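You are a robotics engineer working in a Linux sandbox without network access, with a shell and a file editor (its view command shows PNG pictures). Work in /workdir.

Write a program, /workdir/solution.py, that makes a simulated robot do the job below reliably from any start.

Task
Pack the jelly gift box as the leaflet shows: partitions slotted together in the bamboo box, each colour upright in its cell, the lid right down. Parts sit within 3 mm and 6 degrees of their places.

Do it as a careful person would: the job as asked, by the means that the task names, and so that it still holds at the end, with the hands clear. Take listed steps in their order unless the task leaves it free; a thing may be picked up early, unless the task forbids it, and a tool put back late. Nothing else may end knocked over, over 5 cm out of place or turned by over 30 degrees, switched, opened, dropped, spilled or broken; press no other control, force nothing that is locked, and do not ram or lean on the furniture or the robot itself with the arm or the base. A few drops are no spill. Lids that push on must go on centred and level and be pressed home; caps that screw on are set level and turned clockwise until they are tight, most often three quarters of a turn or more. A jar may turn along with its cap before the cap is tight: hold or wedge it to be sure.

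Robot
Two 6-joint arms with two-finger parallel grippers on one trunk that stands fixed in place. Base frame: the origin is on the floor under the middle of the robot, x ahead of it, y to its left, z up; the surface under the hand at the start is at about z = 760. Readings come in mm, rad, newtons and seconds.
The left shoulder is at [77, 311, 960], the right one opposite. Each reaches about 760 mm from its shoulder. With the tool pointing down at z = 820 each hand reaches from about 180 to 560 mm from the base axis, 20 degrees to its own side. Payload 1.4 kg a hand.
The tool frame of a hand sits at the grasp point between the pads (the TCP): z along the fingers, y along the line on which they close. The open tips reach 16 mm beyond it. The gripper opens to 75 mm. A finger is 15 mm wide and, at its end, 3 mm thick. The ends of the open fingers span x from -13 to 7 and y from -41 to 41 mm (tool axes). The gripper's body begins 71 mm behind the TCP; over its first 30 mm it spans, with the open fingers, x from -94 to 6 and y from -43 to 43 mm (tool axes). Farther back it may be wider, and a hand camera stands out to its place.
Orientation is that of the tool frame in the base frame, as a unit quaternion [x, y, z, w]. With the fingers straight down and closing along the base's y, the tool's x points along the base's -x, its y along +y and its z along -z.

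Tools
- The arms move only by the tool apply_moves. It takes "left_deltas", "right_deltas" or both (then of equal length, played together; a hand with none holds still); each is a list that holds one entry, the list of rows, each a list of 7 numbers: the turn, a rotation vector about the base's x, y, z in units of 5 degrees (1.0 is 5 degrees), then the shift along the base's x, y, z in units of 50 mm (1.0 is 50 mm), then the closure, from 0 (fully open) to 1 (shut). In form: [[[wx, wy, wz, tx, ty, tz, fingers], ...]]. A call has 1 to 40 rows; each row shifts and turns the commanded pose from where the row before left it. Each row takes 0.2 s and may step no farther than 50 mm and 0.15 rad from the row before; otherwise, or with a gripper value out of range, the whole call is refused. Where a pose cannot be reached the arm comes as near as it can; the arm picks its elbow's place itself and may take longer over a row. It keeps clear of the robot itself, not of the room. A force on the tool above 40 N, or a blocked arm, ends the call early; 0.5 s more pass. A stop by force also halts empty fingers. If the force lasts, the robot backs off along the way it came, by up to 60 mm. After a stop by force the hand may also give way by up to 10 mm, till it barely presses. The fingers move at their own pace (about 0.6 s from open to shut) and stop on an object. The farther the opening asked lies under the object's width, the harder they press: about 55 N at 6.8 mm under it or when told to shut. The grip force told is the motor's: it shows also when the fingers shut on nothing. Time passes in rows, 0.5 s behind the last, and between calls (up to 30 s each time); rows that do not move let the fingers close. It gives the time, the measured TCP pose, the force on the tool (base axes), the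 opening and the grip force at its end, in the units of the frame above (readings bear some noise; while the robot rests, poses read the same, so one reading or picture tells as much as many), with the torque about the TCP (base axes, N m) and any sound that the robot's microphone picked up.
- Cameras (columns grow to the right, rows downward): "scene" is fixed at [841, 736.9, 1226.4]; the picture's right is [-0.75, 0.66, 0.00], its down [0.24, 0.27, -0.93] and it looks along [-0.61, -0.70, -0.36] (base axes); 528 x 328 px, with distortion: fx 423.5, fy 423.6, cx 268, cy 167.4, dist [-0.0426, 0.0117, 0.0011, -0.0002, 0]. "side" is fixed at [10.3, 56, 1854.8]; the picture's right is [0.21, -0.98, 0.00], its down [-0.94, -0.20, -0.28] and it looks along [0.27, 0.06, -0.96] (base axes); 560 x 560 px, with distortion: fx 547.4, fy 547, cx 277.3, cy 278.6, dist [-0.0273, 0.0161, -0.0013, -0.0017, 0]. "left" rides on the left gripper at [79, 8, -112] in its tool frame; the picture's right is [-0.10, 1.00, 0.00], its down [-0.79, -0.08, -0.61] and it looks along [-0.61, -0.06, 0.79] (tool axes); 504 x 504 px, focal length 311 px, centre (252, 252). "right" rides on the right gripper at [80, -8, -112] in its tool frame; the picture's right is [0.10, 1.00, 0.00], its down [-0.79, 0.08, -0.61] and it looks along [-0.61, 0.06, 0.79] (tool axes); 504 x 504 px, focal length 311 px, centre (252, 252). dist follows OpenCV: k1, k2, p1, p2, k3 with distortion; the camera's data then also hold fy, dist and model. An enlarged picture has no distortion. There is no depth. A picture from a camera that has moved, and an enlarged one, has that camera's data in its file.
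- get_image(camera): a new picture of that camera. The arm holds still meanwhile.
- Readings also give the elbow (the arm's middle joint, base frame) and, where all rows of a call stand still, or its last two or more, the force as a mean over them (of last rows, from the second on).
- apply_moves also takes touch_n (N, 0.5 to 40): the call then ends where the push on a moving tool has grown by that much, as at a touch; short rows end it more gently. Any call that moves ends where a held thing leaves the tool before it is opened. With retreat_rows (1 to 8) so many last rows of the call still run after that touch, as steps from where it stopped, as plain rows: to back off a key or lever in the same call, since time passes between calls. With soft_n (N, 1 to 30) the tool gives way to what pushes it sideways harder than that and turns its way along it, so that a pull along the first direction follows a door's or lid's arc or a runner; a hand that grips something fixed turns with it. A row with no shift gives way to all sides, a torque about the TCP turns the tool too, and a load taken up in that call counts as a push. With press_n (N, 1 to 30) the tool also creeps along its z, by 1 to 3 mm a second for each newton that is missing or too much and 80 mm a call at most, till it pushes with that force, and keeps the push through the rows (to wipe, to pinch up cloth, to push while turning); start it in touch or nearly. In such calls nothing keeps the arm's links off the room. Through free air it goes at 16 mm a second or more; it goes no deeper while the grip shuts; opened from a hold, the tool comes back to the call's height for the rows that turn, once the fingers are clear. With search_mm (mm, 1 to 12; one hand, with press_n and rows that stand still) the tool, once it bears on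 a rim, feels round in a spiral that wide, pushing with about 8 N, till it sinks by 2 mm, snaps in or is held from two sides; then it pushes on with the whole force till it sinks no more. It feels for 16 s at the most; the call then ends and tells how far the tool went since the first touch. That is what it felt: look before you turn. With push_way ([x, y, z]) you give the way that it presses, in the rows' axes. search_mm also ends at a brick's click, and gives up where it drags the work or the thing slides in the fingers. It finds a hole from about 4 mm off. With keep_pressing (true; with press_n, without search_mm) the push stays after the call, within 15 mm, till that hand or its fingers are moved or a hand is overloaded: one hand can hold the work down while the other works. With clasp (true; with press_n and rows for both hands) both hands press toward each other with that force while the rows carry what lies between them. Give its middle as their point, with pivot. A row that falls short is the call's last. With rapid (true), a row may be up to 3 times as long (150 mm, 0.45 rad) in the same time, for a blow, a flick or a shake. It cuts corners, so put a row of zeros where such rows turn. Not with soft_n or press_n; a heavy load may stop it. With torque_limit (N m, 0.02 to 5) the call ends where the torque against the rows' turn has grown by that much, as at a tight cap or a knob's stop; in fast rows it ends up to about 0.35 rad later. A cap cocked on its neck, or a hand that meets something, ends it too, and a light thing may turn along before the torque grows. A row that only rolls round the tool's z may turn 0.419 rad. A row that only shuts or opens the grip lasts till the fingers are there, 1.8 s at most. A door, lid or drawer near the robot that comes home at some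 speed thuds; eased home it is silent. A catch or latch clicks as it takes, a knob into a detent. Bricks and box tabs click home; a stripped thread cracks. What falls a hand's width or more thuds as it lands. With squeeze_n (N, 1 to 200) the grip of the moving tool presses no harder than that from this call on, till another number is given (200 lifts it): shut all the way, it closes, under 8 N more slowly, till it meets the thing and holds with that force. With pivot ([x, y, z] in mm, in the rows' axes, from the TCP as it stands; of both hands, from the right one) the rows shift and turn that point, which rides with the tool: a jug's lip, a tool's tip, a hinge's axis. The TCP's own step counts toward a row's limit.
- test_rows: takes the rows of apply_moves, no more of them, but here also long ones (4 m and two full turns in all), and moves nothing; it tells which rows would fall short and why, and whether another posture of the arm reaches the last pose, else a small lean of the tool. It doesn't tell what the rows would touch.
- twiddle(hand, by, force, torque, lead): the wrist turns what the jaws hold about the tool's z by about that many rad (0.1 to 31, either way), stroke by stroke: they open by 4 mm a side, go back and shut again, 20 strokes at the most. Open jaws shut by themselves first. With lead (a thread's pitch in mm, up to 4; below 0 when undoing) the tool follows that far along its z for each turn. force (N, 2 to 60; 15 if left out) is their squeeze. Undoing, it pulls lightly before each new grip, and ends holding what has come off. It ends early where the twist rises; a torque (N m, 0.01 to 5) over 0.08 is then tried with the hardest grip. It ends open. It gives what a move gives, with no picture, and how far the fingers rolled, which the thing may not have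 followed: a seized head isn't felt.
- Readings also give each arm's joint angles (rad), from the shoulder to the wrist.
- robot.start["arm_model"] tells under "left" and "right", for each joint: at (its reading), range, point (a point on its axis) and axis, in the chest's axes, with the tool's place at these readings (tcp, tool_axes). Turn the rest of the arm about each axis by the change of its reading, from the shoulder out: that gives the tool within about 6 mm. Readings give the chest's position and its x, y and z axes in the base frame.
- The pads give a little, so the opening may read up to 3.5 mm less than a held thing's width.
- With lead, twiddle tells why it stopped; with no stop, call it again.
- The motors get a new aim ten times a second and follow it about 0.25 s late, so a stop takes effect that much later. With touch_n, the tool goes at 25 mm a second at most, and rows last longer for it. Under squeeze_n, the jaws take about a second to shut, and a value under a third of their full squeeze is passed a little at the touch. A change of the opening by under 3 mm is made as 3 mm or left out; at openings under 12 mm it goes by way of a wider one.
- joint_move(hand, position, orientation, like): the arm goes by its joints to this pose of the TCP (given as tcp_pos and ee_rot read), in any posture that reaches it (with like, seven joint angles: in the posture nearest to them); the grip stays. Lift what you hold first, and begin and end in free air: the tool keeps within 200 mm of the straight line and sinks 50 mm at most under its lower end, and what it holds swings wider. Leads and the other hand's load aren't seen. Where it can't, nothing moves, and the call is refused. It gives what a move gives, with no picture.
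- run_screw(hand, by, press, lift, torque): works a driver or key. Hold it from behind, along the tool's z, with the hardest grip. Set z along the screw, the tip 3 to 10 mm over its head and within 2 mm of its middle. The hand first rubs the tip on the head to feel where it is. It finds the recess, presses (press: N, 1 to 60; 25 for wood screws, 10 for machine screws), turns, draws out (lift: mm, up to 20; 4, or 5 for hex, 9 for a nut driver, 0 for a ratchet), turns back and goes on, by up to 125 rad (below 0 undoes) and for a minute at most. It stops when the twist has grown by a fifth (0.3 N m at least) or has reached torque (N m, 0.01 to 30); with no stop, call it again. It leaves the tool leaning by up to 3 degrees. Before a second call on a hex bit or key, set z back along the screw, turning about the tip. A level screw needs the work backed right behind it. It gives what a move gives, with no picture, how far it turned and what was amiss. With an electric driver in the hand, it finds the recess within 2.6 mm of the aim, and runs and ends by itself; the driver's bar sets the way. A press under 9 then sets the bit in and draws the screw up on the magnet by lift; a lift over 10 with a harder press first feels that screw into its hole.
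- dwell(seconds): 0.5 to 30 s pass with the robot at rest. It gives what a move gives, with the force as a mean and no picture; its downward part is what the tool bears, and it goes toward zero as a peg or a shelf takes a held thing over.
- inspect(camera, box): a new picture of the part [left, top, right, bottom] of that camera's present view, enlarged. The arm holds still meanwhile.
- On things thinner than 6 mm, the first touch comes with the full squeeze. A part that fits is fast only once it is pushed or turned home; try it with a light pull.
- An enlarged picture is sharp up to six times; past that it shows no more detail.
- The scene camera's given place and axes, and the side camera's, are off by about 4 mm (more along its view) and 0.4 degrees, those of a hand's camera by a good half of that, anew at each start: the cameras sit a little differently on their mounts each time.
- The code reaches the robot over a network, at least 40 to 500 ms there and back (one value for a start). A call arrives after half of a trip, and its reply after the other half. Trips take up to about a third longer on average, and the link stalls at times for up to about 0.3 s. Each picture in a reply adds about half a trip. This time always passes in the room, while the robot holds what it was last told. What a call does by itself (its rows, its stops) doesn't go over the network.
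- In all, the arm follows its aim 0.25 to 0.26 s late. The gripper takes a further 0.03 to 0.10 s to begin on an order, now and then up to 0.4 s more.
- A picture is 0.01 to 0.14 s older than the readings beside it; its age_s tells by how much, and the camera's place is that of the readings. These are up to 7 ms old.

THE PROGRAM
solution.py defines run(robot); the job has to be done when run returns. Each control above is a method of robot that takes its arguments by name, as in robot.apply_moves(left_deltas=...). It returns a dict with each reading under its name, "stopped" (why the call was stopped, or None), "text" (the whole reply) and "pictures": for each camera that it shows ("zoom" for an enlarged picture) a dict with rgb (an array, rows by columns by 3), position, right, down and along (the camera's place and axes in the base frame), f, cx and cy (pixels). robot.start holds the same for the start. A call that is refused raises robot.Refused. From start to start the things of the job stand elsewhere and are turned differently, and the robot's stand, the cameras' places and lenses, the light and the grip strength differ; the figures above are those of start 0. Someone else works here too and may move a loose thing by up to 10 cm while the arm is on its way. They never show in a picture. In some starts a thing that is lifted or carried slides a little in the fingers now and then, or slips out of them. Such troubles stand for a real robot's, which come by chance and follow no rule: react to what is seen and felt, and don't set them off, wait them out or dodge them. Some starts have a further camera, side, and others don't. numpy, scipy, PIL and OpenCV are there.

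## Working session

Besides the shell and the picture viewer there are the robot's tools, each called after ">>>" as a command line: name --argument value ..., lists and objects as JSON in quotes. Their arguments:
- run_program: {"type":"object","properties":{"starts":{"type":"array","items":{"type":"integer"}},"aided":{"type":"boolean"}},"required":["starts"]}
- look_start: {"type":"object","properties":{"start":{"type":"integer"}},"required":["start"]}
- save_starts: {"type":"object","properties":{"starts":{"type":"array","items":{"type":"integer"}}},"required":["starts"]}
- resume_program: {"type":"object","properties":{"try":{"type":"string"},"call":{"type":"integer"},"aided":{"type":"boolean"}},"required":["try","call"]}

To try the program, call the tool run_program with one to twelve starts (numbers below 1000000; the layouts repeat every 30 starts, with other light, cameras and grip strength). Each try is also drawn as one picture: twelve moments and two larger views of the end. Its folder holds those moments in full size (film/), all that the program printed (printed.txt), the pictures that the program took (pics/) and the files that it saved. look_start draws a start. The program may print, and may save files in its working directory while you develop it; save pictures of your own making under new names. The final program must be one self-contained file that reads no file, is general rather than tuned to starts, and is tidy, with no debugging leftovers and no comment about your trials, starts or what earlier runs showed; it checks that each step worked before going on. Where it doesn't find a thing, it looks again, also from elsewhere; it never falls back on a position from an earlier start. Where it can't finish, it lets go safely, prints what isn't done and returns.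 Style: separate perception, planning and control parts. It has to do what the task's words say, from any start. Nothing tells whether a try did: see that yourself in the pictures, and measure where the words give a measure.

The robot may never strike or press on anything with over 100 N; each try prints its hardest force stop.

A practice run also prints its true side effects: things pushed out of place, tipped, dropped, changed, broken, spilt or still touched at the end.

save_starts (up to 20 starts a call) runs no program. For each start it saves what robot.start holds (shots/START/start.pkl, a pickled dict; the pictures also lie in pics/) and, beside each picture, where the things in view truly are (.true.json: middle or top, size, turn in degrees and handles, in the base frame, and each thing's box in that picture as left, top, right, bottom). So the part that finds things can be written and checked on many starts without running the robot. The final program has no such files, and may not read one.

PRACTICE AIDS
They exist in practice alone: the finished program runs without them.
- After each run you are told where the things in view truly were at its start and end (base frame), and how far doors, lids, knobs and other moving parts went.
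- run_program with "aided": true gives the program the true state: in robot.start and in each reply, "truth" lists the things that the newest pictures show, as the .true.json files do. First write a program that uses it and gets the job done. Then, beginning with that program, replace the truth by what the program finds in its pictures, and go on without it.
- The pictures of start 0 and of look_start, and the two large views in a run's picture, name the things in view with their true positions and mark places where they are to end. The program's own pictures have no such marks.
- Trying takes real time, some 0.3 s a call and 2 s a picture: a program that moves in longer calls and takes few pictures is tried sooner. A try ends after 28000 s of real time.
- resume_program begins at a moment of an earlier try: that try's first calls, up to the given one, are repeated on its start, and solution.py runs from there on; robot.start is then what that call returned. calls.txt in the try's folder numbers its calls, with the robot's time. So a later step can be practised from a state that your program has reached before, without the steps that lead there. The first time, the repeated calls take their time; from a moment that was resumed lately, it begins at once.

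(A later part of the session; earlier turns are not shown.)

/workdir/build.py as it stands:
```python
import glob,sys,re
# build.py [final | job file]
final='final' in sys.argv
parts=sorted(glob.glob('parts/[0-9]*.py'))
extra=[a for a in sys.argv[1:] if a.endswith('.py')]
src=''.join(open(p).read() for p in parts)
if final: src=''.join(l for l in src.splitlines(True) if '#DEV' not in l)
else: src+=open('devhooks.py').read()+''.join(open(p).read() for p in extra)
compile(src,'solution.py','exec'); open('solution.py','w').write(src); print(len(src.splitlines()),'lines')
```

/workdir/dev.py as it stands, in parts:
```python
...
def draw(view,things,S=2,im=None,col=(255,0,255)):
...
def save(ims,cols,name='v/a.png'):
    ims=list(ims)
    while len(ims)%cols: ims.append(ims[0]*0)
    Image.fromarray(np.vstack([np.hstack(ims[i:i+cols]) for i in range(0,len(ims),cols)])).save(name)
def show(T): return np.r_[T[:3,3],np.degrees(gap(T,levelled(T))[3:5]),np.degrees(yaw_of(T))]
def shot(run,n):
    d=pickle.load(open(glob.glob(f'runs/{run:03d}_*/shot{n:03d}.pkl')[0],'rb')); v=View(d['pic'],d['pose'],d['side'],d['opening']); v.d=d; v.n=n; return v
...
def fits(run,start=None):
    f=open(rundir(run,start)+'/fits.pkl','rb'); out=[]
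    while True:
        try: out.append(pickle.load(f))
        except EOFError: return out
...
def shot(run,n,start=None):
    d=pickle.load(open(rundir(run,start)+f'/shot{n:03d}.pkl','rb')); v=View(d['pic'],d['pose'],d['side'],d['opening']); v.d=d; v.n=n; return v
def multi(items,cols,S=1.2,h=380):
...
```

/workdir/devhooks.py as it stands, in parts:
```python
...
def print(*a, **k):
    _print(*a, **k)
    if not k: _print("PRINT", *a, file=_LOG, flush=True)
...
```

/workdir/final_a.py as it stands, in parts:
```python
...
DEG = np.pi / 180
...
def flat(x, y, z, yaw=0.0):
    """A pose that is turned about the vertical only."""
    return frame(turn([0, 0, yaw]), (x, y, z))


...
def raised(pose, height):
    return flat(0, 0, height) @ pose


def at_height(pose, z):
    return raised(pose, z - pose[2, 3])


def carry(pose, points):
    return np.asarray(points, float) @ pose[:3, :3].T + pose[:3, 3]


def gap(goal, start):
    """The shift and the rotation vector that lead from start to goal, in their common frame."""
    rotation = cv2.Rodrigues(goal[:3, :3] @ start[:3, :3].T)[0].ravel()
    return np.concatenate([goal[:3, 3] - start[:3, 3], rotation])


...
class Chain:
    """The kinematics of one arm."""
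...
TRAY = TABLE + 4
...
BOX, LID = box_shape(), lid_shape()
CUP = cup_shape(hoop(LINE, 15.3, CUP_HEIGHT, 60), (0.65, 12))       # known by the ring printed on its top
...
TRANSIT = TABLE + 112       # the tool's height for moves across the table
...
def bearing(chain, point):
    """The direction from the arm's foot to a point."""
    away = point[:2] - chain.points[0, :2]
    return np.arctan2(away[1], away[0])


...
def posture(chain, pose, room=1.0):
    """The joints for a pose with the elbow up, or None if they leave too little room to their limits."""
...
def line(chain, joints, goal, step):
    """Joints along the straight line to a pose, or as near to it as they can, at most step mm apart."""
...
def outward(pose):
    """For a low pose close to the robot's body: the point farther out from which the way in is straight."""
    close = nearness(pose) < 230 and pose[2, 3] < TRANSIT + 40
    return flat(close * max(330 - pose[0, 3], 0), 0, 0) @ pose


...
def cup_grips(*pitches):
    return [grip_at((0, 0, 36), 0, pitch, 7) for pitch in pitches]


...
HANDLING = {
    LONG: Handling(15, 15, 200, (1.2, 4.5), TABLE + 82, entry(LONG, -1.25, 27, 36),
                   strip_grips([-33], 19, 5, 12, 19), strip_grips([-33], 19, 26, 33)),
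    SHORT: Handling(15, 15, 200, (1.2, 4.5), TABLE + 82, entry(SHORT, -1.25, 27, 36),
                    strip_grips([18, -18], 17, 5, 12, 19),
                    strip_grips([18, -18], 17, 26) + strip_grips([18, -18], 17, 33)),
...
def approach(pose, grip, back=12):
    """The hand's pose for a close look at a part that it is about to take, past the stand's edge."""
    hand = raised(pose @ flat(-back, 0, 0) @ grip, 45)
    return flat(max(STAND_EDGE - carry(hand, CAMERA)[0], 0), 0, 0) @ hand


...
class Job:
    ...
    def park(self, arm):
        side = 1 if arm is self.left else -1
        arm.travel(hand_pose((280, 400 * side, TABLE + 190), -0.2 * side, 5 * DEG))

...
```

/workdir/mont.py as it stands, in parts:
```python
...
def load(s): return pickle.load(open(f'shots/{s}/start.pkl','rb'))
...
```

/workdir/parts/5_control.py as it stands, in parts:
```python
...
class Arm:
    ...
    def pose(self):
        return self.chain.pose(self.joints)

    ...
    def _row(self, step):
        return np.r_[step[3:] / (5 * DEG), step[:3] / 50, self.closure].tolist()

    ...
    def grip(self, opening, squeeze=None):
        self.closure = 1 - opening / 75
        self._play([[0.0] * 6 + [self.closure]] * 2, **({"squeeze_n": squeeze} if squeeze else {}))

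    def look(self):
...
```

```bash
cd /workdir && python rep.py 43 | sed -E 's/\(slid \[[^]]*\]\) ?/s/g' | cut -c1-1200; echo; awk '/===== lid 0/{p=1} p' runs/043_start26/log.txt | cut -c1-190 | head -80
```

```text
start23 160 pics cal66:1.08 |lon L-1.9,-0. 0.1/1.2 |sho L-0.,-0.5 0.2/1.1 |sho L-0.5,-0.2 0.2/1.0 |sho L-0.5,-0. 0.1/0.1 |red 0.8/0.0 |pur 0.4/0.1 |gre <green cup is not where it was> |gre1 1.1/0.1 |ora 0.7/0.0 |ora <another cup stands in fingers' way> |ora1 <another cup stands in fingers' way> |ora2 <no orange cup was found within reach> |ora3 <no orange cup was found within reach> |ora4 <no orange cup was found within reach> |ora5 <no orange cup was found within reach> |ora6 <no orange cup was found within reach> |ora7 <no orange cup was found within reach> <Stopped: orange cup could not be packed> <Not packed: orange cup, green cup, purple cup, red cup, lid>
     moved: #017 clear lid [22.  3.  0.]; #017 partition board [22.  2.  0.]; #097 blue jelly cup [-20.  25.   0.]; #105 blue jelly cup [-4. 10.  0.]
start26 157 pics cal65:0.84 |lon L-0.7,0.2 0.1/1.1 |sho L-0.8,-0.7 0.3/0.8 |sho L-1.4,-0.7 0.1/0.3 |sho L-1.3,-0.2 0.1/1.0 |red ss0.6/0.1 |pur 0.9/0.2 |gre 0.5/0.1 |ora 1.2/0.2 |ora sss3.0/0.2 |ora1 0.7/0.2 |gre 1.3/0.1 |pur 0.7/0.2 |red 0.6/0.2 |red 1.6/0.2 |pur 1.6/0.1 |gre 2.0/0.1 |ora 2.2/0.1 |ora1 0.9/0.1 |ora 0.8/0.2 |gre 1.5/0.2 |pur 0.6/0.2 |red 0.7/0.1 |lid ss<lid is held up> |lid1 <seat of lid is out of reach> |lid2 <seat of lid is out of reach> |lid3 <seat of lid is out of reach> |lid4 <seat of lid is out of reach> |lid5 <seat of lid is out of reach> |lid6 <seat of lid is out of reach> |lid7 <seat of lid is out of reach> <Stopped: lid could not be packed> <Not packed: lid> <While withdrawing: a pose is out of reach>

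===== lid 0
    #152 LID [ 490.2 -209.2  764.8   -0.     0.4  -86.7] 0.88 75 err [ 8.4  6.8 -0.7] yaw -88.0 tilt 0 
    #153 LID [ 490.  -208.3  765.    -0.3    0.1  -86.8] 1.00 84 err [ 8.1  7.9 -0.5] yaw -88.0 tilt 0 
stroke 1.0 [-0.3  0.9 -0.2  2.6  3.  -1.5]
at grip [-0.7 -1.1 -0.1] lean 0
gripped 46.8 [ 0.1 -0.8  3.3]
    #154 LID [402.    5.8 817.1  -0.8   0.2   2.4] 0.39 29 err [-0.8  7.2  8.6] yaw 1.0 tilt 2 
    #154 LID [402.1   1.  811.7   4.1   0.6   2.5] 0.59 44 err [-0.5 -0.3  3.1] yaw 1.0 tilt 2 
held moved [-0.3 -4.7 -5.6  4.1  0.2  0.2]
    #154 BOX [404.2   7.8 759.5   0.    0.2   2.4] 0.88 279 err [-0.8  6.8 -0. ] yaw -179.0 tilt 0 
line up 8.8 [-2.5 -6.6 47.2  4.   0.3  0.1]
stroke 1.5 [ 0.9 -0.1  1.7 -0.3 -6.6 -0.1]
stroke 2.0 [-1.4  1.3  2.2  1.2 -2.4  2.9]
stroke 0.7 [ 0.2  0.8 -0.  -0.6  1.9  0.3]
    #155 LID [404.5   5.3 795.1   2.5   0.1   2.3] 0.83 75 err [-0.4 -3.2  5.6] yaw 1.0 tilt 2 
held moved [ 0.1 -1.5  1.2  2.6 -0.1 -0. ]
    #155 BOX [404.9   7.3 758.9  -0.   -0.2   2.4] 0.96 353 err [-0.1  6.4 -0.6] yaw -179.0 tilt 0 
line up 2.1 [-0.4 -2.1 31.2  2.6  0.2 -0.1]
stroke 0.9 [ 0.3 -0.7  1.5  2.8 -4.   0.6]
    #156 LID [404.5   7.9 792.3   0.4   0.    2.3] 0.73 48 err [-0.5 -3.4  6.8] yaw 1.0 tilt 5 
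held moved [ 0.1  0.1  0.2  0.7 -0.1 -0. ]
    #156 BOX [404.8   7.5 760.4   0.5  -0.1   2.3] 0.93 309 err [-0.2  6.4  0.9] yaw -179.0 tilt 0 
line up 1.2 [-0.2  0.6 26.9 -0.1  0.1  0. ]
lowered [  0.3  -1.9 -21.8 -14.7  16.1   1.3] [ 7.1  7.  11.7]
PRINT Trying again: the lid is held up
===== lid 1
PRINT Trying again: the seat of the lid is out of reach
===== lid 2
PRINT Trying again: the seat of the lid is out of reach
===== lid 3
PRINT Trying again: the seat of the lid is out of reach
===== lid 4
PRINT Trying again: the seat of the lid is out of reach
===== lid 5
PRINT Trying again: the seat of the lid is out of reach
===== lid 6
PRINT Trying again: the seat of the lid is out of reach
===== lid 7
PRINT Trying again: the seat of the lid is out of reach
PRINT Stopped: the lid could not be packed
PRINT Not packed: lid
PRINT While withdrawing: a pose is out of reach
```

```bash
cd /workdir && cat > w1.py <<'EOF'
from dev import *
ims=[]
for n in (153,154,155,156):
    v=shot(43,n,26); S=3
    im=draw(v,[],S)
    F=[f for f in fits(43,26) if f[0]==n and f[1]=='LID']
    draw(v,[(LID,F[-1][2])],S,im,(0,255,0))
    draw(v,[(LID,F[0][3])],S,im,(0,255,255))
    ims.append(np.ascontiguousarray(im[30*S:330*S,190*S:310*S]))
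    print(n,show(v.pose),[ (t['centre'],t['tilt'],t['yaw']) for t in v.d['truth'] if t['name']=='clear lid'])
save(ims,4)
EOF
python w1.py
```

```text
153 [ 400.4  -208.56  981.52  -21.7   135.88   98.96] [([482.0, -216.0, 799.0], 0, -88.0)]
154 [ 412.04  -83.54  987.21 -135.84  -19.3  -172.  ] [([403.0, -1.0, 842.0], 2, 1.0)]
155 [ 412.53  -64.65  975.27 -140.09  -19.58 -172.11] [([405.0, 7.0, 823.0], 2, 1.0)]
156 [ 412.39  -53.1   975.58 -142.91  -20.02 -172.03] [([405.0, 11.0, 819.0], 5, 1.0)]
```

View /workdir/v/a.png

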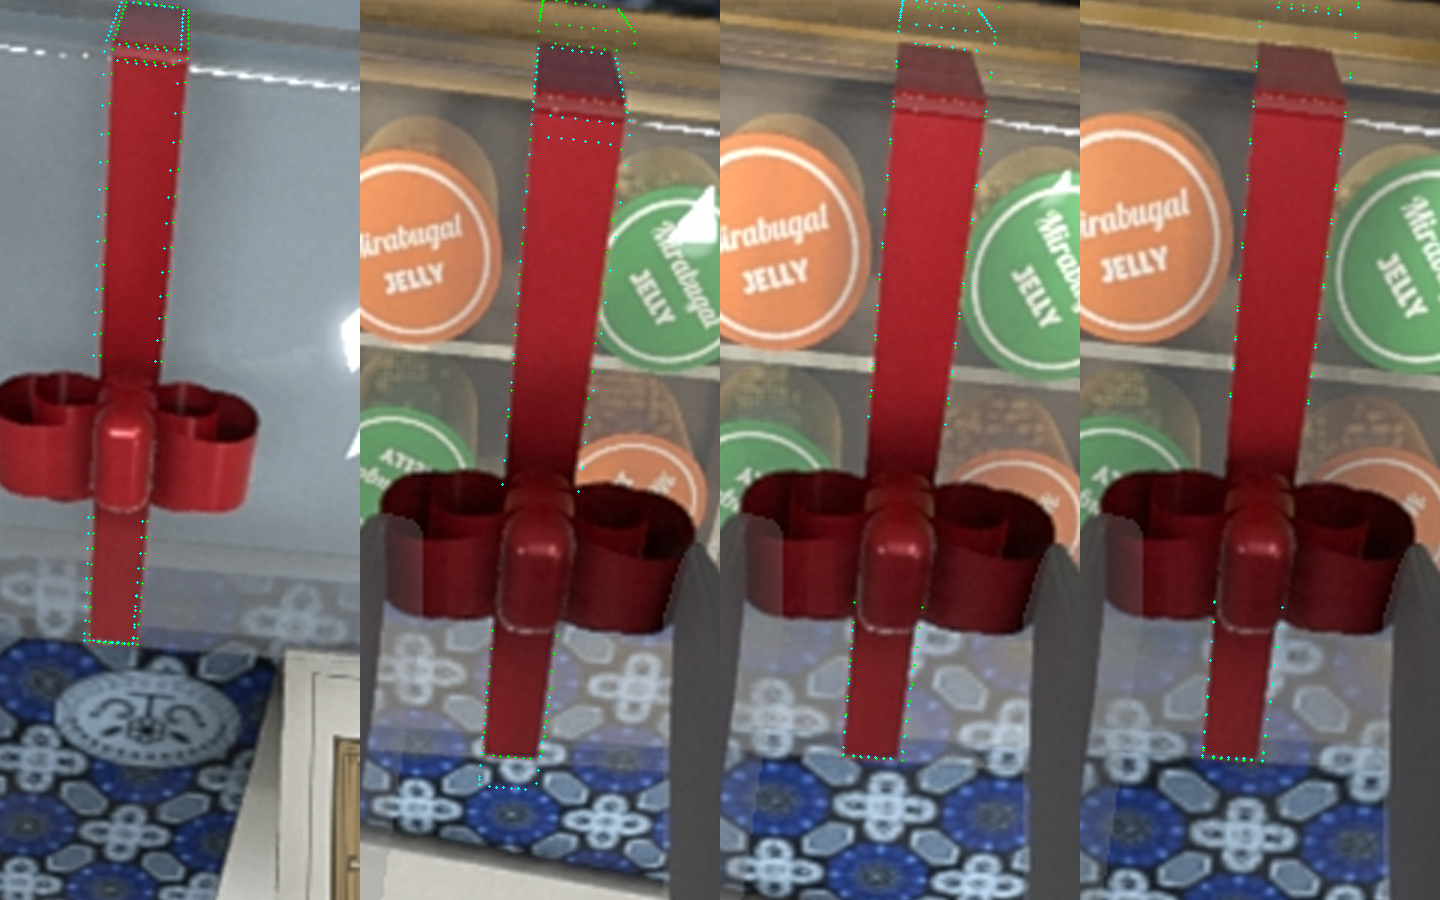

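```bash
cd /workdir && awk '/===== red cup 0/{p=1} p' runs/043_start23/log.txt | grep -v -E "^stroke|BOX|held moved" | cut -c1-150 | awk '/#/{n=$1; c[n]++; if(c[n]>1) next} {print}' | head -90; python - <<'EOF'
import glob,pickle,numpy as np
last=None
for f in sorted(glob.glob('/workdir/runs/043_start23/shot*.pkl'))[70:112]:
    d=pickle.load(open(f,'rb'))
    T=[(int(t['centre'][0]),int(t['centre'][1])) for t in d['truth'] or [] if 'cup' in t['name'] and t['centre'][1]>100]
    if T!=last and T: print(f[-7:-4],round(d['time']),d['side'],d['tool'][:3,3].round(),T)
    last=T or last
EOF
```

```text
===== red cup 0
    #41 CUP [276.8 266.2 762.5  -0.    0.   -0. ] 1.00 60 err [ 5.8 -4.8 -1.5] yaw 26.0 tilt 0 
    #42 CUP [270.  198.2 761.6   0.    0.   -0. ] 0.98 59 err [ 3.  -5.8 -2.4] yaw 66.0 tilt 0 
at grip [0.5 0.3 0.1] lean 0
gripped 33.0 [ 1.2 -0.   2. ]
    #43 CUP [ 373.7 -134.6  818.6   -0.4   -0.2  -54.7] 1.00 38 err [ -6.4 -12.5  -0.4] yaw -84.0 tilt 0 
line up 14.4 [-1.   1.5 53.4  0.1 -0.4 -0.2]
    #44 CUP [ 373.9 -137.4  772.1   -0.5    0.1  -54.5] 1.00 37 err [ -6.1 -11.3  -0.9] yaw -84.0 tilt 0 
line up 1.6 [ 1.6 -0.1  7.3 -0.2 -0.2 -0.1]
    #45 CUP [ 372.8 -135.3  770.7   -0.3    0.1  -54.8] 1.00 38 err [ -6.1 -12.1  -0.3] yaw -85.0 tilt 0 
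line up 1.1 [-0.9  0.5  5.8 -0.1 -0.1 -0.3]
lowered [-0.6  1.4 -3.5  4.9  7.9 -4.1] [-3.9  5.9  2.8]
    #46 CUP [ 373.9 -137.2  764.5   -0.5   -0.3  -54.3] 1.00 38 err [ -6.2 -11.1  -0.5] yaw -84.0 tilt 0 
standing [ 1.6  0.5 -0.   0.2 -0.5  0.2]
    #47 CUP [ 374.2 -137.9  773.4   -0.3   -0.3  -54.3] 1.00 38 err [ -5.9 -11.8   0.4] yaw -84.0 tilt 0 
line up 2.0 [ 1.9 -0.2  7.7  0.3 -0.2  0.1]
    #48 CUP [ 373.9 -135.8  771.4   -0.1   -0.   -54.5] 1.00 38 err [ -6.1 -11.7  -0.6] yaw -84.0 tilt 0 
line up 1.2 [ 0.4  1.1  6.5  0.2 -0.  -0.1]
    #49 CUP [ 373.7 -135.3  773.2   -0.6    0.1  -54.5] 1.00 38 err [ -6.3 -11.2   0.2] yaw -84.0 tilt 0 
line up 1.3 [-0.   1.1  8.3 -0.1 -0.3 -0.1]
    #50 CUP [ 373.3 -136.   772.2   -0.3   -0.1  -54.5] 1.00 38 err [ -5.7 -11.    0.2] yaw -84.0 tilt 0 
line up 0.5 [-0.3 -0.2  7.   0.1 -0.1 -0.1]
lowered [-0.8  1.6 -3.2  1.8  4.1  0.1] [-3.8  4.4  3.3]
    #51 CUP [ 374.9 -137.1  764.7   -0.3   -0.2  -54.4] 1.00 37 err [ -5.1 -11.   -0.3] yaw -84.0 tilt 0 
standing [ 2.  -0.2 -0.   0.1 -0.3 -0.1]
    #52 CUP [ 376.4 -136.8  770.5   -0.3   -0.   -54.2] 1.00 37 err [ -5.6 -10.7   0.5] yaw -84.0 tilt 0 
line up 2.6 [ 2.2  1.3  4.8  0.2 -0.1  0.1]
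    #53 CUP [ 374.8 -134.7  771.3   -0.6    0.1  -54.6] 1.00 37 err [ -6.2 -11.5   0.3] yaw -85.0 tilt 0 
line up 2.7 [-0.1  2.6  6.2 -0.2 -0.3 -0.2]
    #54 CUP [ 373.8 -135.8  772.8   -0.3   -0.   -54.5] 1.00 37 err [ -6.2 -11.8  -0.2] yaw -84.0 tilt 0 
line up 1.3 [ 0.1  1.1  8.   0.1 -0.1 -0.1]
lowered [-0.3  1.2 -3.9  1.3  2.7  0.5] [ 1.5 -1.   3.6]
    #55 CUP [ 373.8 -137.   764.5   -0.2    0.   -54.5] 1.00 37 err [ -6.2 -11.   -0.5] yaw -84.0 tilt 0 
standing [ 1.3  0.4 -0.   0.1 -0.1 -0. ]
    #56 CUP [ 374.6 -136.9  765.9   -0.1   -0.   -87.9] 1.00 60 err [ -5.4 -10.9   0.9] yaw -84.0 tilt 0 
seated 0.8 0.0 [0.6 0.6 0.  0.  0.  0. ]
===== purple cup 0
    #57 CUP [203.6 205.5 762.6   0.    0.    0. ] 1.00 60 err [ 3.6 -3.5 -1.4] yaw -54.0 tilt 0 
    #58 CUP [330.1 124.8 761.7   0.    0.1   0. ] 1.00 60 err [ 1.2 -8.2 -2.3] yaw -134.0 tilt 0 
at grip [0.9 0.5 0.6] lean 0
gripped 33.0 [ 1.5 -0.5  2.6]
    #59 CUP [ 322.6 -140.3  817.8   -0.6    0.4  -59.7] 1.00 38 err [ -6.3 -11.   -1.2] yaw -160.0 tilt 0 
line up 14.2 [ 2.4  0.4 52.6 -0.4 -0.4 -0.5]
    #60 CUP [ 322.3 -138.   771.6   -0.2   -0.2  -59.1] 1.00 38 err [ -5.7 -10.9  -1.4] yaw -159.0 tilt 0 
line up 1.5 [ 0.7  1.3  6.7  0.1 -0.3 -0.1]
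    #61 CUP [ 321.5 -137.1  770.5    0.1   -0.   -58.9] 1.00 38 err [ -6.5 -10.2  -0.5] yaw -159.0 tilt 1 
line up 1.2 [-0.3  1.1  5.5  0.  -0.1  0.1]
lowered [-0.3  0.2 -2.8 -2.2 -0.4 -2.1] [-3.7  6.3  1.8]
    #62 CUP [ 321.4 -136.8  764.5    0.3    0.1  -58.9] 1.00 38 err [-6.6 -9.9 -0.5] yaw -159.0 tilt 1 
standing [-0.9  1.1  0.   0.   0.2  0.1]
    #63 CUP [ 322.2 -137.7  771.4    0.4    0.1  -58.9] 1.00 38 err [-6.8 -9.8  0.4] yaw -159.0 tilt 1 
line up 1.4 [0.1 1.4 5.9 0.1 0.3 0.1]
    #64 CUP [ 322.1 -138.   771.3    0.3    0.2  -59.1] 1.00 38 err [ -6.8 -10.1  -0.7] yaw -159.0 tilt 1 
line up 1.2 [ 0.4  1.1  6.6 -0.   0.3 -0.1]
    #65 CUP [ 321.1 -137.   771.1    0.2    0.3  -58.9] 1.00 38 err [ -6.8 -10.   -0.9] yaw -159.0 tilt 1 
line up 1.3 [-0.6  1.1  6.8 -0.2  0.2  0.1]
    #66 CUP [ 321.2 -137.8  769.4    0.4    0.2  -59.2] 1.00 38 err [-6.8 -9.9 -0.6] yaw -160.0 tilt 1 
line up 0.6 [-0.   0.4  4.6  0.   0.2 -0.2]
lowered [-0.3  0.4 -3.8  1.1  1.2 -0.9] [ 2.6 -5.2  4.9]
    #67 CUP [ 321.6 -137.7  764.8    0.1   -0.   -59. ] 1.00 38 err [-6.4 -9.7 -0.2] yaw -159.0 tilt 0 
standing [ 0.   0.3 -0.  -0.1 -0.1 -0.1]
    #68 CUP [ 321.8 -137.7  765.5   -0.1    0.1  -87.9] 1.00 60 err [-6.1 -9.7  0.5] yaw -159.0 tilt 0 
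seated 0.4 0.1 [-0.4 -0.2 -0.1 -0.   0.1 -0. ]
===== green cup 0
    #69 CUP [276.7 265.8 762.3  -0.    0.   -0. ] 1.00 60 err [ 5.7 -5.2 -1.7] yaw 26.0 tilt 0 
    #70 CUP [269.8 198.5 761.7   0.1   0.1   0. ] 1.00 60 err [ 2.8 -5.5 -2.3] yaw 66.0 tilt 0 
    #71 CUP [247.  259.3 762.7   0.    0.    0. ] 0.82 49 err [ 5.  -4.7 -1.3] yaw 27.0 tilt 0 
PRINT Trying again: the green cup is not where it was
===== green cup 1
    #72 CUP [195.4 268.1 762.9  -0.    0.   -0. ] 1.00 60 err [ 5.4 -2.9 -1.1] yaw 77.0 tilt 0 
    #73 CUP [269.7 198.4 762.4   0.    0.    0. ] 1.00 60 err [ 2.8 -5.6 -1.6] yaw 66.0 tilt 0 
at grip [ 0.4  1.  -0.9] lean 0
gripped 33.0 [0.2 0.4 1. ]
    #74 CUP [374.4 -83.9 817.3  -0.3   0.2 -51.6] 1.00 38 err [ -4.5 -10.8  -0.7] yaw 156.0 tilt 0 
line up 14.3 [ 1.6  2.3 52.7 -0.3 -0.2 -0.6]
    #75 CUP [371.7 -83.4 771.5   0.1  -0.1 -51.1] 1.00 38 err [ -4.3 -11.4  -1.5] yaw 157.0 tilt 0 
line up 1.2 [-0.2  1.1  7.3  0.2 -0.  -0.1]
    #76 CUP [370.7 -83.4 770.9  -0.    0.1 -51.1] 1.00 38 err [ -5.3 -11.4  -1.1] yaw 156.0 tilt 0 
line up 1.0 [-0.8  0.5  7.   0.  -0.  -0.2]
lowered [ 0.5  0.2 -3.9  0.6  1.8 -1.5] [-2.9  3.1  2.7]
    #77 CUP [370.8 -83.7 763.8   0.   -0.  -50.9] 1.00 38 err [ -4.2 -10.8  -1.2] yaw 157.0 tilt 0 
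standing [-0.6  0.  -0.   0.2 -0.1  0. ]
    #78 CUP [371.2 -83.1 764.6   0.1   0.1 -87.9] 1.00 60 err [ -3.7 -10.1  -0.4] yaw 157.0 tilt 0 
seated 1.1 0.1 [-0.6 -0.9 -0.1 -0.   0.  -0. ]
===== orange cup 0
    #79 CUP [247.5 259.8 762.5   0.    0.    0. ] 1.00 60 err [ 5.5 -4.2 -1.5] yaw 27.0 tilt 0 
    #80 CUP [263.9 131.3 762.2   0.    0.    0. ] 1.00 60 err [ 1.9 -5.7 -1.8] yaw 106.0 tilt 0 
at grip [ 0.1 -0.1  2.1] lean 0
gripped 33.0 [0.1 0.2 2.3]
    #81 CUP [320.8 -86.8 814.7  -0.1  -0.4 -55.8] 1.00 37 err [-4.4 -9.8 -1.3] yaw 90.0 tilt 0 Traceback (most recent call last):
  File "<stdin>", line 6, in <module>
TypeError: type NoneType doesn't define __round__ method
```

```bash
cd /workdir && awk '/===== orange cup 0/{c++} c>=2' runs/043_start23/log.txt | grep -v -E "BOX|held moved" | cut -c1-150 | awk '/#/{n=$1; c[n]++; if(c[n]>1) next} {print}' | head -40; python - <<'EOF'
import glob,pickle,numpy as np
last=None
for f in sorted(glob.glob('/workdir/runs/043_start23/shot*.pkl'))[66:112]:
    d=pickle.load(open(f,'rb'))
    T=[(int(t['centre'][0]),int(t['centre'][1])) for t in d['truth'] or [] if 'cup' in t['name'] and t['centre'][1]>100]
    if T!=last and T: print(f[-7:-4],d['side'],d['tool'][:3,3].round(),T)
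    last=T or last
EOF
```

```text
===== orange cup 0
    #89 CUP [247.  259.4 762.6  -0.    0.   -0. ] 1.00 60 err [ 5.  -4.6 -1.4] yaw 27.0 tilt 0 
    #90 CUP [194.9 267.6 763.1  -0.    0.   -0. ] 1.00 60 err [ 4.9 -2.4 -0.9] yaw 77.0 tilt 0 
    #91 CUP [270.3 199.  762.4   0.    0.    0. ] 1.00 60 err [ 3.3 -5.  -1.6] yaw 66.0 tilt 0 
    #92 CUP [270.  197.9 762.2   0.1   0.    0. ] 1.00 60 err [ 3.  -6.1 -1.8] yaw 66.0 tilt 0 
    #93 CUP [248.8 259.5 762.9   0.    0.1   0. ] 1.00 60 err [ 6.9 -4.5 -1.1] yaw 27.0 tilt 0 
    #94 CUP [269.2 198.9 762.3   0.1   0.    0. ] 1.00 60 err [ 2.2 -5.2 -1.7] yaw 66.0 tilt 0 
    #96 CUP [197.2 139.2 761.9   0.1   0.1   0. ] 1.00 60 err [ 1.2 -2.8 -2.1] yaw -14.0 tilt 0 
    #97 CUP [250.6 227.  768.9   0.4  -0.1  -0. ] 1.00 60 err [ 3.6 -2.2  4.9] yaw 124.0 tilt 0 
PRINT Trying again: another cup stands in the fingers' way
===== orange cup 1
    #98 CUP [195.4 268.3 762.7  -0.    0.   -0. ] 1.00 60 err [ 5.4 -1.7 -1.3] yaw 77.0 tilt 0 
    #99 CUP [250.8 224.9 762.5   0.   -0.   -0. ] 1.00 60 err [ 3.8 -4.1 -1.5] yaw 124.0 tilt 0 
    #100 CUP [251.  223.6 762.2   0.1   0.    0. ] 1.00 60 err [ 4.  -5.4 -1.8] yaw 124.0 tilt 0 
    #101 CUP [248.6 260.2 762.8   0.    0.1   0. ] 1.00 60 err [ 6.6 -3.8 -1.2] yaw 27.0 tilt 0 
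    #102 CUP [250.  224.8 762.5   0.    0.    0. ] 1.00 60 err [ 3.  -4.2 -1.5] yaw 124.0 tilt 0 
    #104 CUP [197.2 139.3 761.8   0.1   0.1   0. ] 1.00 60 err [ 1.3 -2.7 -2.2] yaw -14.0 tilt 0 
    #105 CUP [246.9 237.2 768.9   0.5  -0.1  -0. ] 1.00 60 err [ 3.8 -1.9  4.9] yaw 146.0 tilt 0 
PRINT Trying again: another cup stands in the fingers' way
===== orange cup 2
    #106 CUP [247.  235.3 763.2   0.   -0.   -0. ] 1.00 44 err [ 4.  -3.7 -0.8] yaw 146.0 tilt 0 
    #107 CUP [243.2 270.9 762.4   0.    0.    0. ] 1.00 60 err [ 5.2 -5.1 -1.6] yaw 15.0 tilt 0 
    #108 CUP [248.4 235.3 762.5   0.    0.1   0. ] 1.00 60 err [ 5.4 -3.8 -1.5] yaw 146.0 tilt 0 
    #109 CUP [246.  235.2 762.5   0.    0.    0. ] 1.00 51 err [ 3.  -3.8 -1.5] yaw 146.0 tilt 0 
    #111 CUP [197.1 139.3 761.8   0.1   0.1   0. ] 1.00 60 err [ 1.1 -2.8 -2.2] yaw -14.0 tilt 0 
    #112 CUP [196.7 138.7 762.8   0.    0.    0. ] 1.00 60 err [ 0.7 -3.3 -1.2] yaw -14.0 tilt 0 
    #113 CUP [247.4 235.2 762.3   0.    0.    0. ] 1.00 60 err [ 4.4 -3.8 -1.7] yaw 146.0 tilt 0 
    #114 CUP [194.8 267.8 762.9  -0.    0.   -0. ] 1.00 60 err [ 4.8 -2.2 -1.1] yaw 77.0 tilt 0 
PRINT Trying again: no orange cup was found within reach
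===== orange cup 3
    #115 CUP [203.6 204.4 762.4   0.   -0.   -0. ] 0.98 59 err [ 3.6 -4.6 -1.6] yaw -54.0 tilt 0 
    #116 CUP [248.4 235.  762.5   0.1   0.1   0. ] 1.00 60 err [ 5.4 -4.  -1.5] yaw 146.0 tilt 0 
    #117 CUP [245.9 235.1 762.6   0.   -0.   -0. ] 1.00 50 err [ 2.9 -3.9 -1.4] yaw 146.0 tilt 0 
    #119 CUP [203.5 206.  762.5   0.1   0.1   0. ] 0.90 54 err [ 3.5 -3.  -1.5] yaw -54.0 tilt 0 
    #120 CUP [197.2 138.7 762.7   0.    0.    0. ] 1.00 60 err [ 1.2 -3.3 -1.3] yaw -14.0 tilt 0 
    #121 CUP [203.7 205.5 762.4   0.    0.    0. ] 1.00 60 err [ 3.7 -3.5 -1.6] yaw -54.0 tilt 0 
    #122 CUP [194.9 268.  762.8  -0.    0.   -0. ] 1.00 60 err [ 4.9 -2.  -1.2] yaw 77.0 tilt 0 
    #123 CUP [246.8 235.1 762.8   0.   -0.   -0. ] 1.00 47 err [ 3.8 -3.9 -1.2] yaw 146.0 tilt 0 
PRINT Trying again: no orange cup was found within reach
===== orange cup 4
066 left [ 319. -133.  808.] [(190, 271), (200, 209), (196, 142), (271, 271), (262, 137), (334, 200)]
069 left [268. 202. 979.] [(190, 271), (200, 209), (196, 142), (271, 271), (262, 137), (334, 200), (267, 204)]
070 left [262. 269. 848.] [(190, 271), (200, 209), (196, 142), (242, 264), (262, 137), (334, 200), (267, 204)]
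074 left [372. -80. 858.] [(190, 271), (200, 209), (196, 142), (242, 264), (262, 137)]
079 left [271. 204. 981.] [(190, 271), (200, 209), (196, 142), (242, 264), (262, 137), (267, 204)]
081 left [319. -83. 855.] [(190, 270), (200, 209), (196, 142), (242, 264)]
089 left [266. 202. 980.] [(190, 270), (200, 209), (196, 142), (242, 264), (267, 204)]
097 right [197. 248. 865.] [(190, 270), (200, 209), (196, 142), (242, 264), (247, 229)]
105 right [197. 252. 865.] [(190, 270), (200, 209), (196, 142), (238, 276), (243, 239)]
110 left [314. 121. 978.] [(190, 270), (200, 209), (196, 142), (238, 276)]
111 left [194. 292. 980.] [(190, 270), (200, 209), (196, 142), (238, 276), (243, 239)]
```

```bash
cd /workdir && cat > w2.py <<'EOF'
from dev import *
s0=pickle.load(open('shots/0/start.pkl','rb'))
for n in (96,97,105):
    v=shot(43,n,23); T=v.d['tool']; print(n,v.d['side'],T[:3,3],'x',T[:3,0],'y',T[:3,1],'z',T[:3,2],'cam',v.pose[:3,3],'heel',carry(T,(-94,0,-85)))
ch=Chain(s0,'left'); print(ch.limits, ch.points)
cup=flat(195,268,762.7)
for pitch in (-10,0,8,15,20,25,30,35,40,45):
    g=cup_grips(pitch)[0]; row=''
    for a in range(-180,180,15):
        part=cup@flat(0,0,0,a*DEG); hand,look=part@g,approach(part,g)
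        lifted=at_height(part@HANDLING[CUP].hover,HANDLING[CUP].carry_height)@g
        way=at_height(look,max(look[2,3],TRANSIT)),raised(hand,32),hand,lifted
        row+=' '+''.join('o' if posture(ch,p) is not None else '.' for p in way)
    print('%3d'%pitch,row)
print('   ',''.join('%5d'%a for a in range(-180,180,15)), np.degrees(bearing(ch,cup[:3,3])))
multi([(43,23,89),(43,23,97),(43,23,105)],3,S=1,h=504)
EOF
python w2.py; grep -n -B1 -A8 -i "stand\b" /dev/null; sed -n 1,5p runs/043_start23/printed.txt
```

```text
96 left [191.41 291.56 980.37] x [-0.99  0.06 -0.11] y [0.06 1.   0.  ] z [ 0.11 -0.01 -0.99] cam [ 101.49  301.42 1083.34] heel [ 275.61  286.73 1074.97]
97 right [196.55 247.67 865.22] x [-0.21 -0.84 -0.5 ] y [-0.97  0.25 -0.01] z [ 0.13  0.48 -0.87] cam [171.15 127.16 921.84] heel [205.29 285.66 985.81]
105 right [196.88 252.14 865.22] x [-0.2  -0.84 -0.51] y [-0.97  0.23 -0.  ] z [ 0.12  0.5  -0.86] cam [173.3  130.48 920.15] heel [205.21 288.54 986.32]
[[-2.58  3.02]
 [-1.54  2.06]
 [ 0.52  3.05]
 [-1.54  1.54]
 [ 0.03  3.11]
 [-2.06  2.06]] [[  60.   300.   919.3]
 [  76.7  311.   960.2]
 [  97.1  324.4 1223.1]
 [ 304.6  461.1 1266.5]
 [ 338.2  483.3 1192.9]
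 [ 305.5  461.7 1157.2]]
-10  .... .... .... .... .... .... .... oooo oooo oooo oooo oooo oooo oooo oooo oooo oooo oooo .... .... .... .... .... ....
  0  .... .... .... .... .... .... oooo oooo oooo oooo oooo oooo oooo oooo oooo oooo oooo oooo .... .... .... .... .... ....
  8  .... .... .... .... .... .... oooo oooo oooo oooo oooo oooo oooo oooo oooo oooo oooo oooo oooo .... .... .... .... ....
 15  .... .... .... .... .... .... oooo oooo oooo oooo oooo oooo oooo oooo oooo oooo oooo oooo oooo .... .... .... .... ....
 20  .... .... .... .... .... .... oooo oooo oooo oooo oooo oooo oooo oooo oooo oooo oooo oooo .ooo .... .... .... .... ....
 25  .... .... .... .... .... .... oooo oooo oooo oo.o oo.o oo.o oo.o oo.o oooo oooo oooo oooo .... .... .... .... .... ....
 30  .... .... .... .... .... .... oooo oooo oo.o oo.o oo.o oo.o oo.o oo.o oo.o oooo oooo .ooo .... .... .... .... .... ....
 35  .... .... .... .... .... .... oooo oooo oo.o oo.o o..o o..o o..o o..o oo.o oooo oooo .... .... .... .... .... .... ....
 40  .... .... .... .... .... .... .... oooo oo.o o..o o..o o..o o..o o..o oo.o oooo oooo .... .... .... .... .... .... ....
 45  .... .... .... .... .... .... .... .ooo oo.o o..o o... o... o... o..o oo.o oooo o... .... .... .... .... .... .... ....
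     -180 -165 -150 -135 -120 -105  -90  -75  -60  -45  -30  -15    0   15   30   45   60   75   90  105  120  135  150  165 -13.335106341045911
Trying again: the green cup is not where it was
Trying again: another cup stands in the fingers' way
Trying again: another cup stands in the fingers' way
Trying again: no orange cup was found within reach
Trying again: no orange cup was found within reach
```

View /workdir/v/a.png

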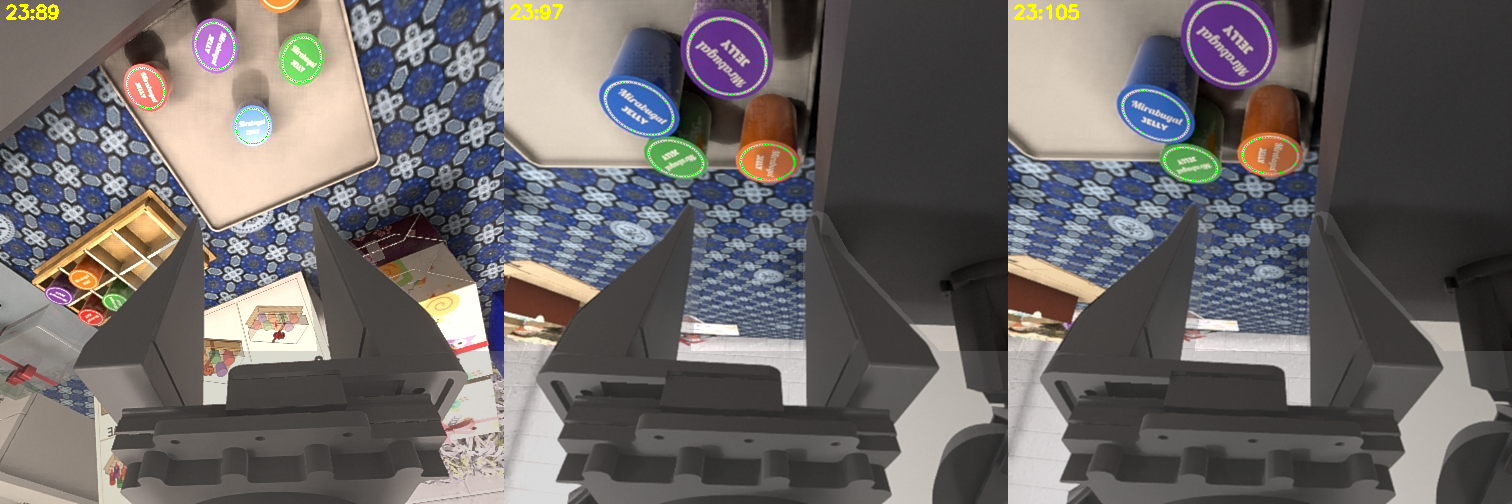

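```bash
cd /workdir && cat > w3.py <<'EOF'
from dev import *
s0=pickle.load(open('shots/0/start.pkl','rb'))
ch=Chain(s0,'right')
goal=shot(43,97,23).d['tool']; above=at_height(goal,max(TRANSIT,goal[2,3]))
end=posture(ch,above,0.3); print(end)
for j in line(ch,end,outward(above),25): print(ch.pose(j)[:3,3], j)
EOF
python w3.py
cat > x2.py <<'EOF'

def run(robot):
    job=Job(robot); arm=job.left
    job.park(job.right); job.park(arm); arm.grip(54)
    first=[]
    def ok(pose):
        if posture(arm.chain,pose,1.0) is None: return None
        stops=[arm.command,outward(at_height(pose,TRANSIT)),outward(pose),pose]
        rows=[arm._row(gap(e,s)) for s,e in zip(stops,stops[1:])]
        t=robot.test_rows(left_deltas=[rows])["text"]
        if "body" in t and len(first)<2: first.append(1); print(t)
        return "body" not in t
    for y in (268,140):
        print("y",y,"yaws",list(range(-120,121,20)))
        for pitch in (-35,-25,-15,0,15,30):
            row=[]
            for a in range(-120,121,20):
                H=lambda x: flat(x,y,TRAY,a*DEG)@cup_grips(pitch)[0]
                xs=[x for x in range(160,250,3) if posture(arm.chain,H(x),1.0) is not None]
                if not xs or not ok(H(xs[-1])): row.append("  . "); continue
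                lo,hi=-1,len(xs)-1
                while hi-lo>1:
                    m=(lo+hi)//2
                    if ok(H(xs[m])): hi=m
                    else: lo=m
                row.append("%d%s"%(xs[hi],"k" if hi==0 else " "))
            print("%4d"%pitch," ".join(row))
EOF
python build.py x2.py
```

```text
[1.33 0.93 0.95 0.74 1.58 0.  ]
[218.79 247.67 872.  ] [ 1.29  0.96  0.89  0.77  1.56 -0.03]
[241.03 247.67 872.  ] [ 1.25  1.    0.81  0.81  1.54 -0.07]
[263.27 247.67 872.  ] [ 1.21  1.06  0.69  0.86  1.52 -0.1 ]
[285.52 247.67 872.  ] [ 1.17  1.15  0.52  0.95  1.5  -0.13]
[292.16 214.26 824.16] [ 1.13  1.23  0.52  1.03  1.48 -0.17]
[298.06 185.2  795.6 ] [ 1.1   1.28  0.52  1.1   1.47 -0.2 ]
1714 lines
```

>>> run_program --starts '[53]' --aided true

```text
start 53: the program ran to its end; ended at 209 s after 585 calls; force stops 0; side effects: none; picture: runs/044_start53/film.png
truly, at the start (base frame, mm): bamboo box middle [347.0, -49.0, 773.0], turned -86.0 degrees; jelly cup middle [190.0, 271.0, 783.0], turned 77.0 degrees; jelly cup middle [200.0, 209.0, 783.0], turned -54.0 degrees; jelly cup middle [196.0, 142.0, 783.0], turned -14.0 degrees; jelly cup middle [271.0, 271.0, 783.0], turned 26.0 degrees; jelly cup middle [262.0, 137.0, 783.0], turned 106.0 degrees; jelly cup middle [345.0, 260.0, 783.0], turned -39.0 degrees; jelly cup middle [334.0, 200.0, 783.0], turned -174.0 degrees; jelly cup middle [329.0, 133.0, 783.0], turned -134.0 degrees; long partition middle [285.0, -312.0, 777.0], turned -90.0 degrees; short partition middle [183.0, -312.0, 777.0], turned -90.0 degrees; short partition middle [217.0, -312.0, 777.0], turned -90.0 degrees; short partition middle [251.0, -312.0, 777.0], turned -90.0 degrees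; clear lid middle [390.0, -312.0, 799.0], turned -90.0 degrees; partition board middle [312.0, -312.0, 767.0], turned -90.0 degrees; blue jelly cup middle [267.0, 204.0, 783.0], turned 66.0 degrees
truly, at the end (base frame, mm): bamboo box middle [347.0, -49.0, 773.0], turned -86.0 degrees; jelly cup middle [190.0, 271.0, 783.0], turned 77.0 degrees; jelly cup middle [200.0, 209.0, 783.0], turned -54.0 degrees; jelly cup middle [196.0, 142.0, 783.0], turned -14.0 degrees; jelly cup middle [271.0, 271.0, 783.0], turned 26.0 degrees; jelly cup middle [262.0, 137.0, 783.0], turned 106.0 degrees; jelly cup middle [345.0, 260.0, 783.0], turned -39.0 degrees; jelly cup middle [334.0, 200.0, 783.0], turned -174.0 degrees; jelly cup middle [329.0, 133.0, 783.0], turned -134.0 degrees; long partition middle [285.0, -312.0, 777.0], turned -90.0 degrees; short partition middle [183.0, -312.0, 777.0], turned -90.0 degrees; short partition middle [217.0, -312.0, 777.0], turned -90.0 degrees; short partition middle [251.0, -312.0, 777.0], turned -90.0 degrees; clear lid middle [390.0, -312.0, 799.0], turned -90.0 degrees; partition board middle [312.0, -312.0, 767.0], turned -90.0 degrees; blue jelly cup middle [267.0, 204.0, 783.0], turned 66.0 degrees
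y 268 yaws [-120, -100, -80, -60, -40, -20, 0, 20, 40, 60, 80, 100, 120]
left hand would fall short: row 3 (row 3: the arm would meet the robot's body; short by 6.0 mm and 0.0 rad; no clear posture reaches the last pose from here; it does with the tool turned by [0.035, 0.209, 0.157] rad about the base axes)
left hand would fall short: row 3 (row 3: the arm would meet the robot's body; short by 9.0 mm and 0.0 rad; no clear posture reaches the last pose from here; it does with the tool turned by [-0.035, 0.209, 0.157] rad about the base axes)
 -35   .    .  211  196  193  184  175  184  190  196  208    .    . 
 -25   .    .  211  199  190  184  175  184  190  199  208    .    . 
 -15   .    .  211  202  190  187  187  184  190  205  211    .    . 
   0   .    .  214  211  202  214  217  190  202  211  211    .    . 
  15   .    .  220  220  214  226  229  217  214  220  217    .    . 
  30   .    .  223  241    .    .    .    .    .    .  220    .    . 
y 140 yaws [-120, -100, -80, -60, -40, -20, 0, 20, 40, 60, 80, 100, 120]
 -35   .  235  211  160k 160k 160k 160k 184  190  196  208    .    . 
 -25   .  235  211  199  190  184  175  184  190  199  208    .    . 
 -15   .  235  211  202  190  184  172  184  190  205  211    .    . 
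   0   .    .  214  211  202  190  172  190  202  211  241k   .    . 
  15   .    .  220  220  214  202  190  202  214  220    .    .    . 
  30   .    .  223  238    .    .    .    .    .    .    .    .    .
```

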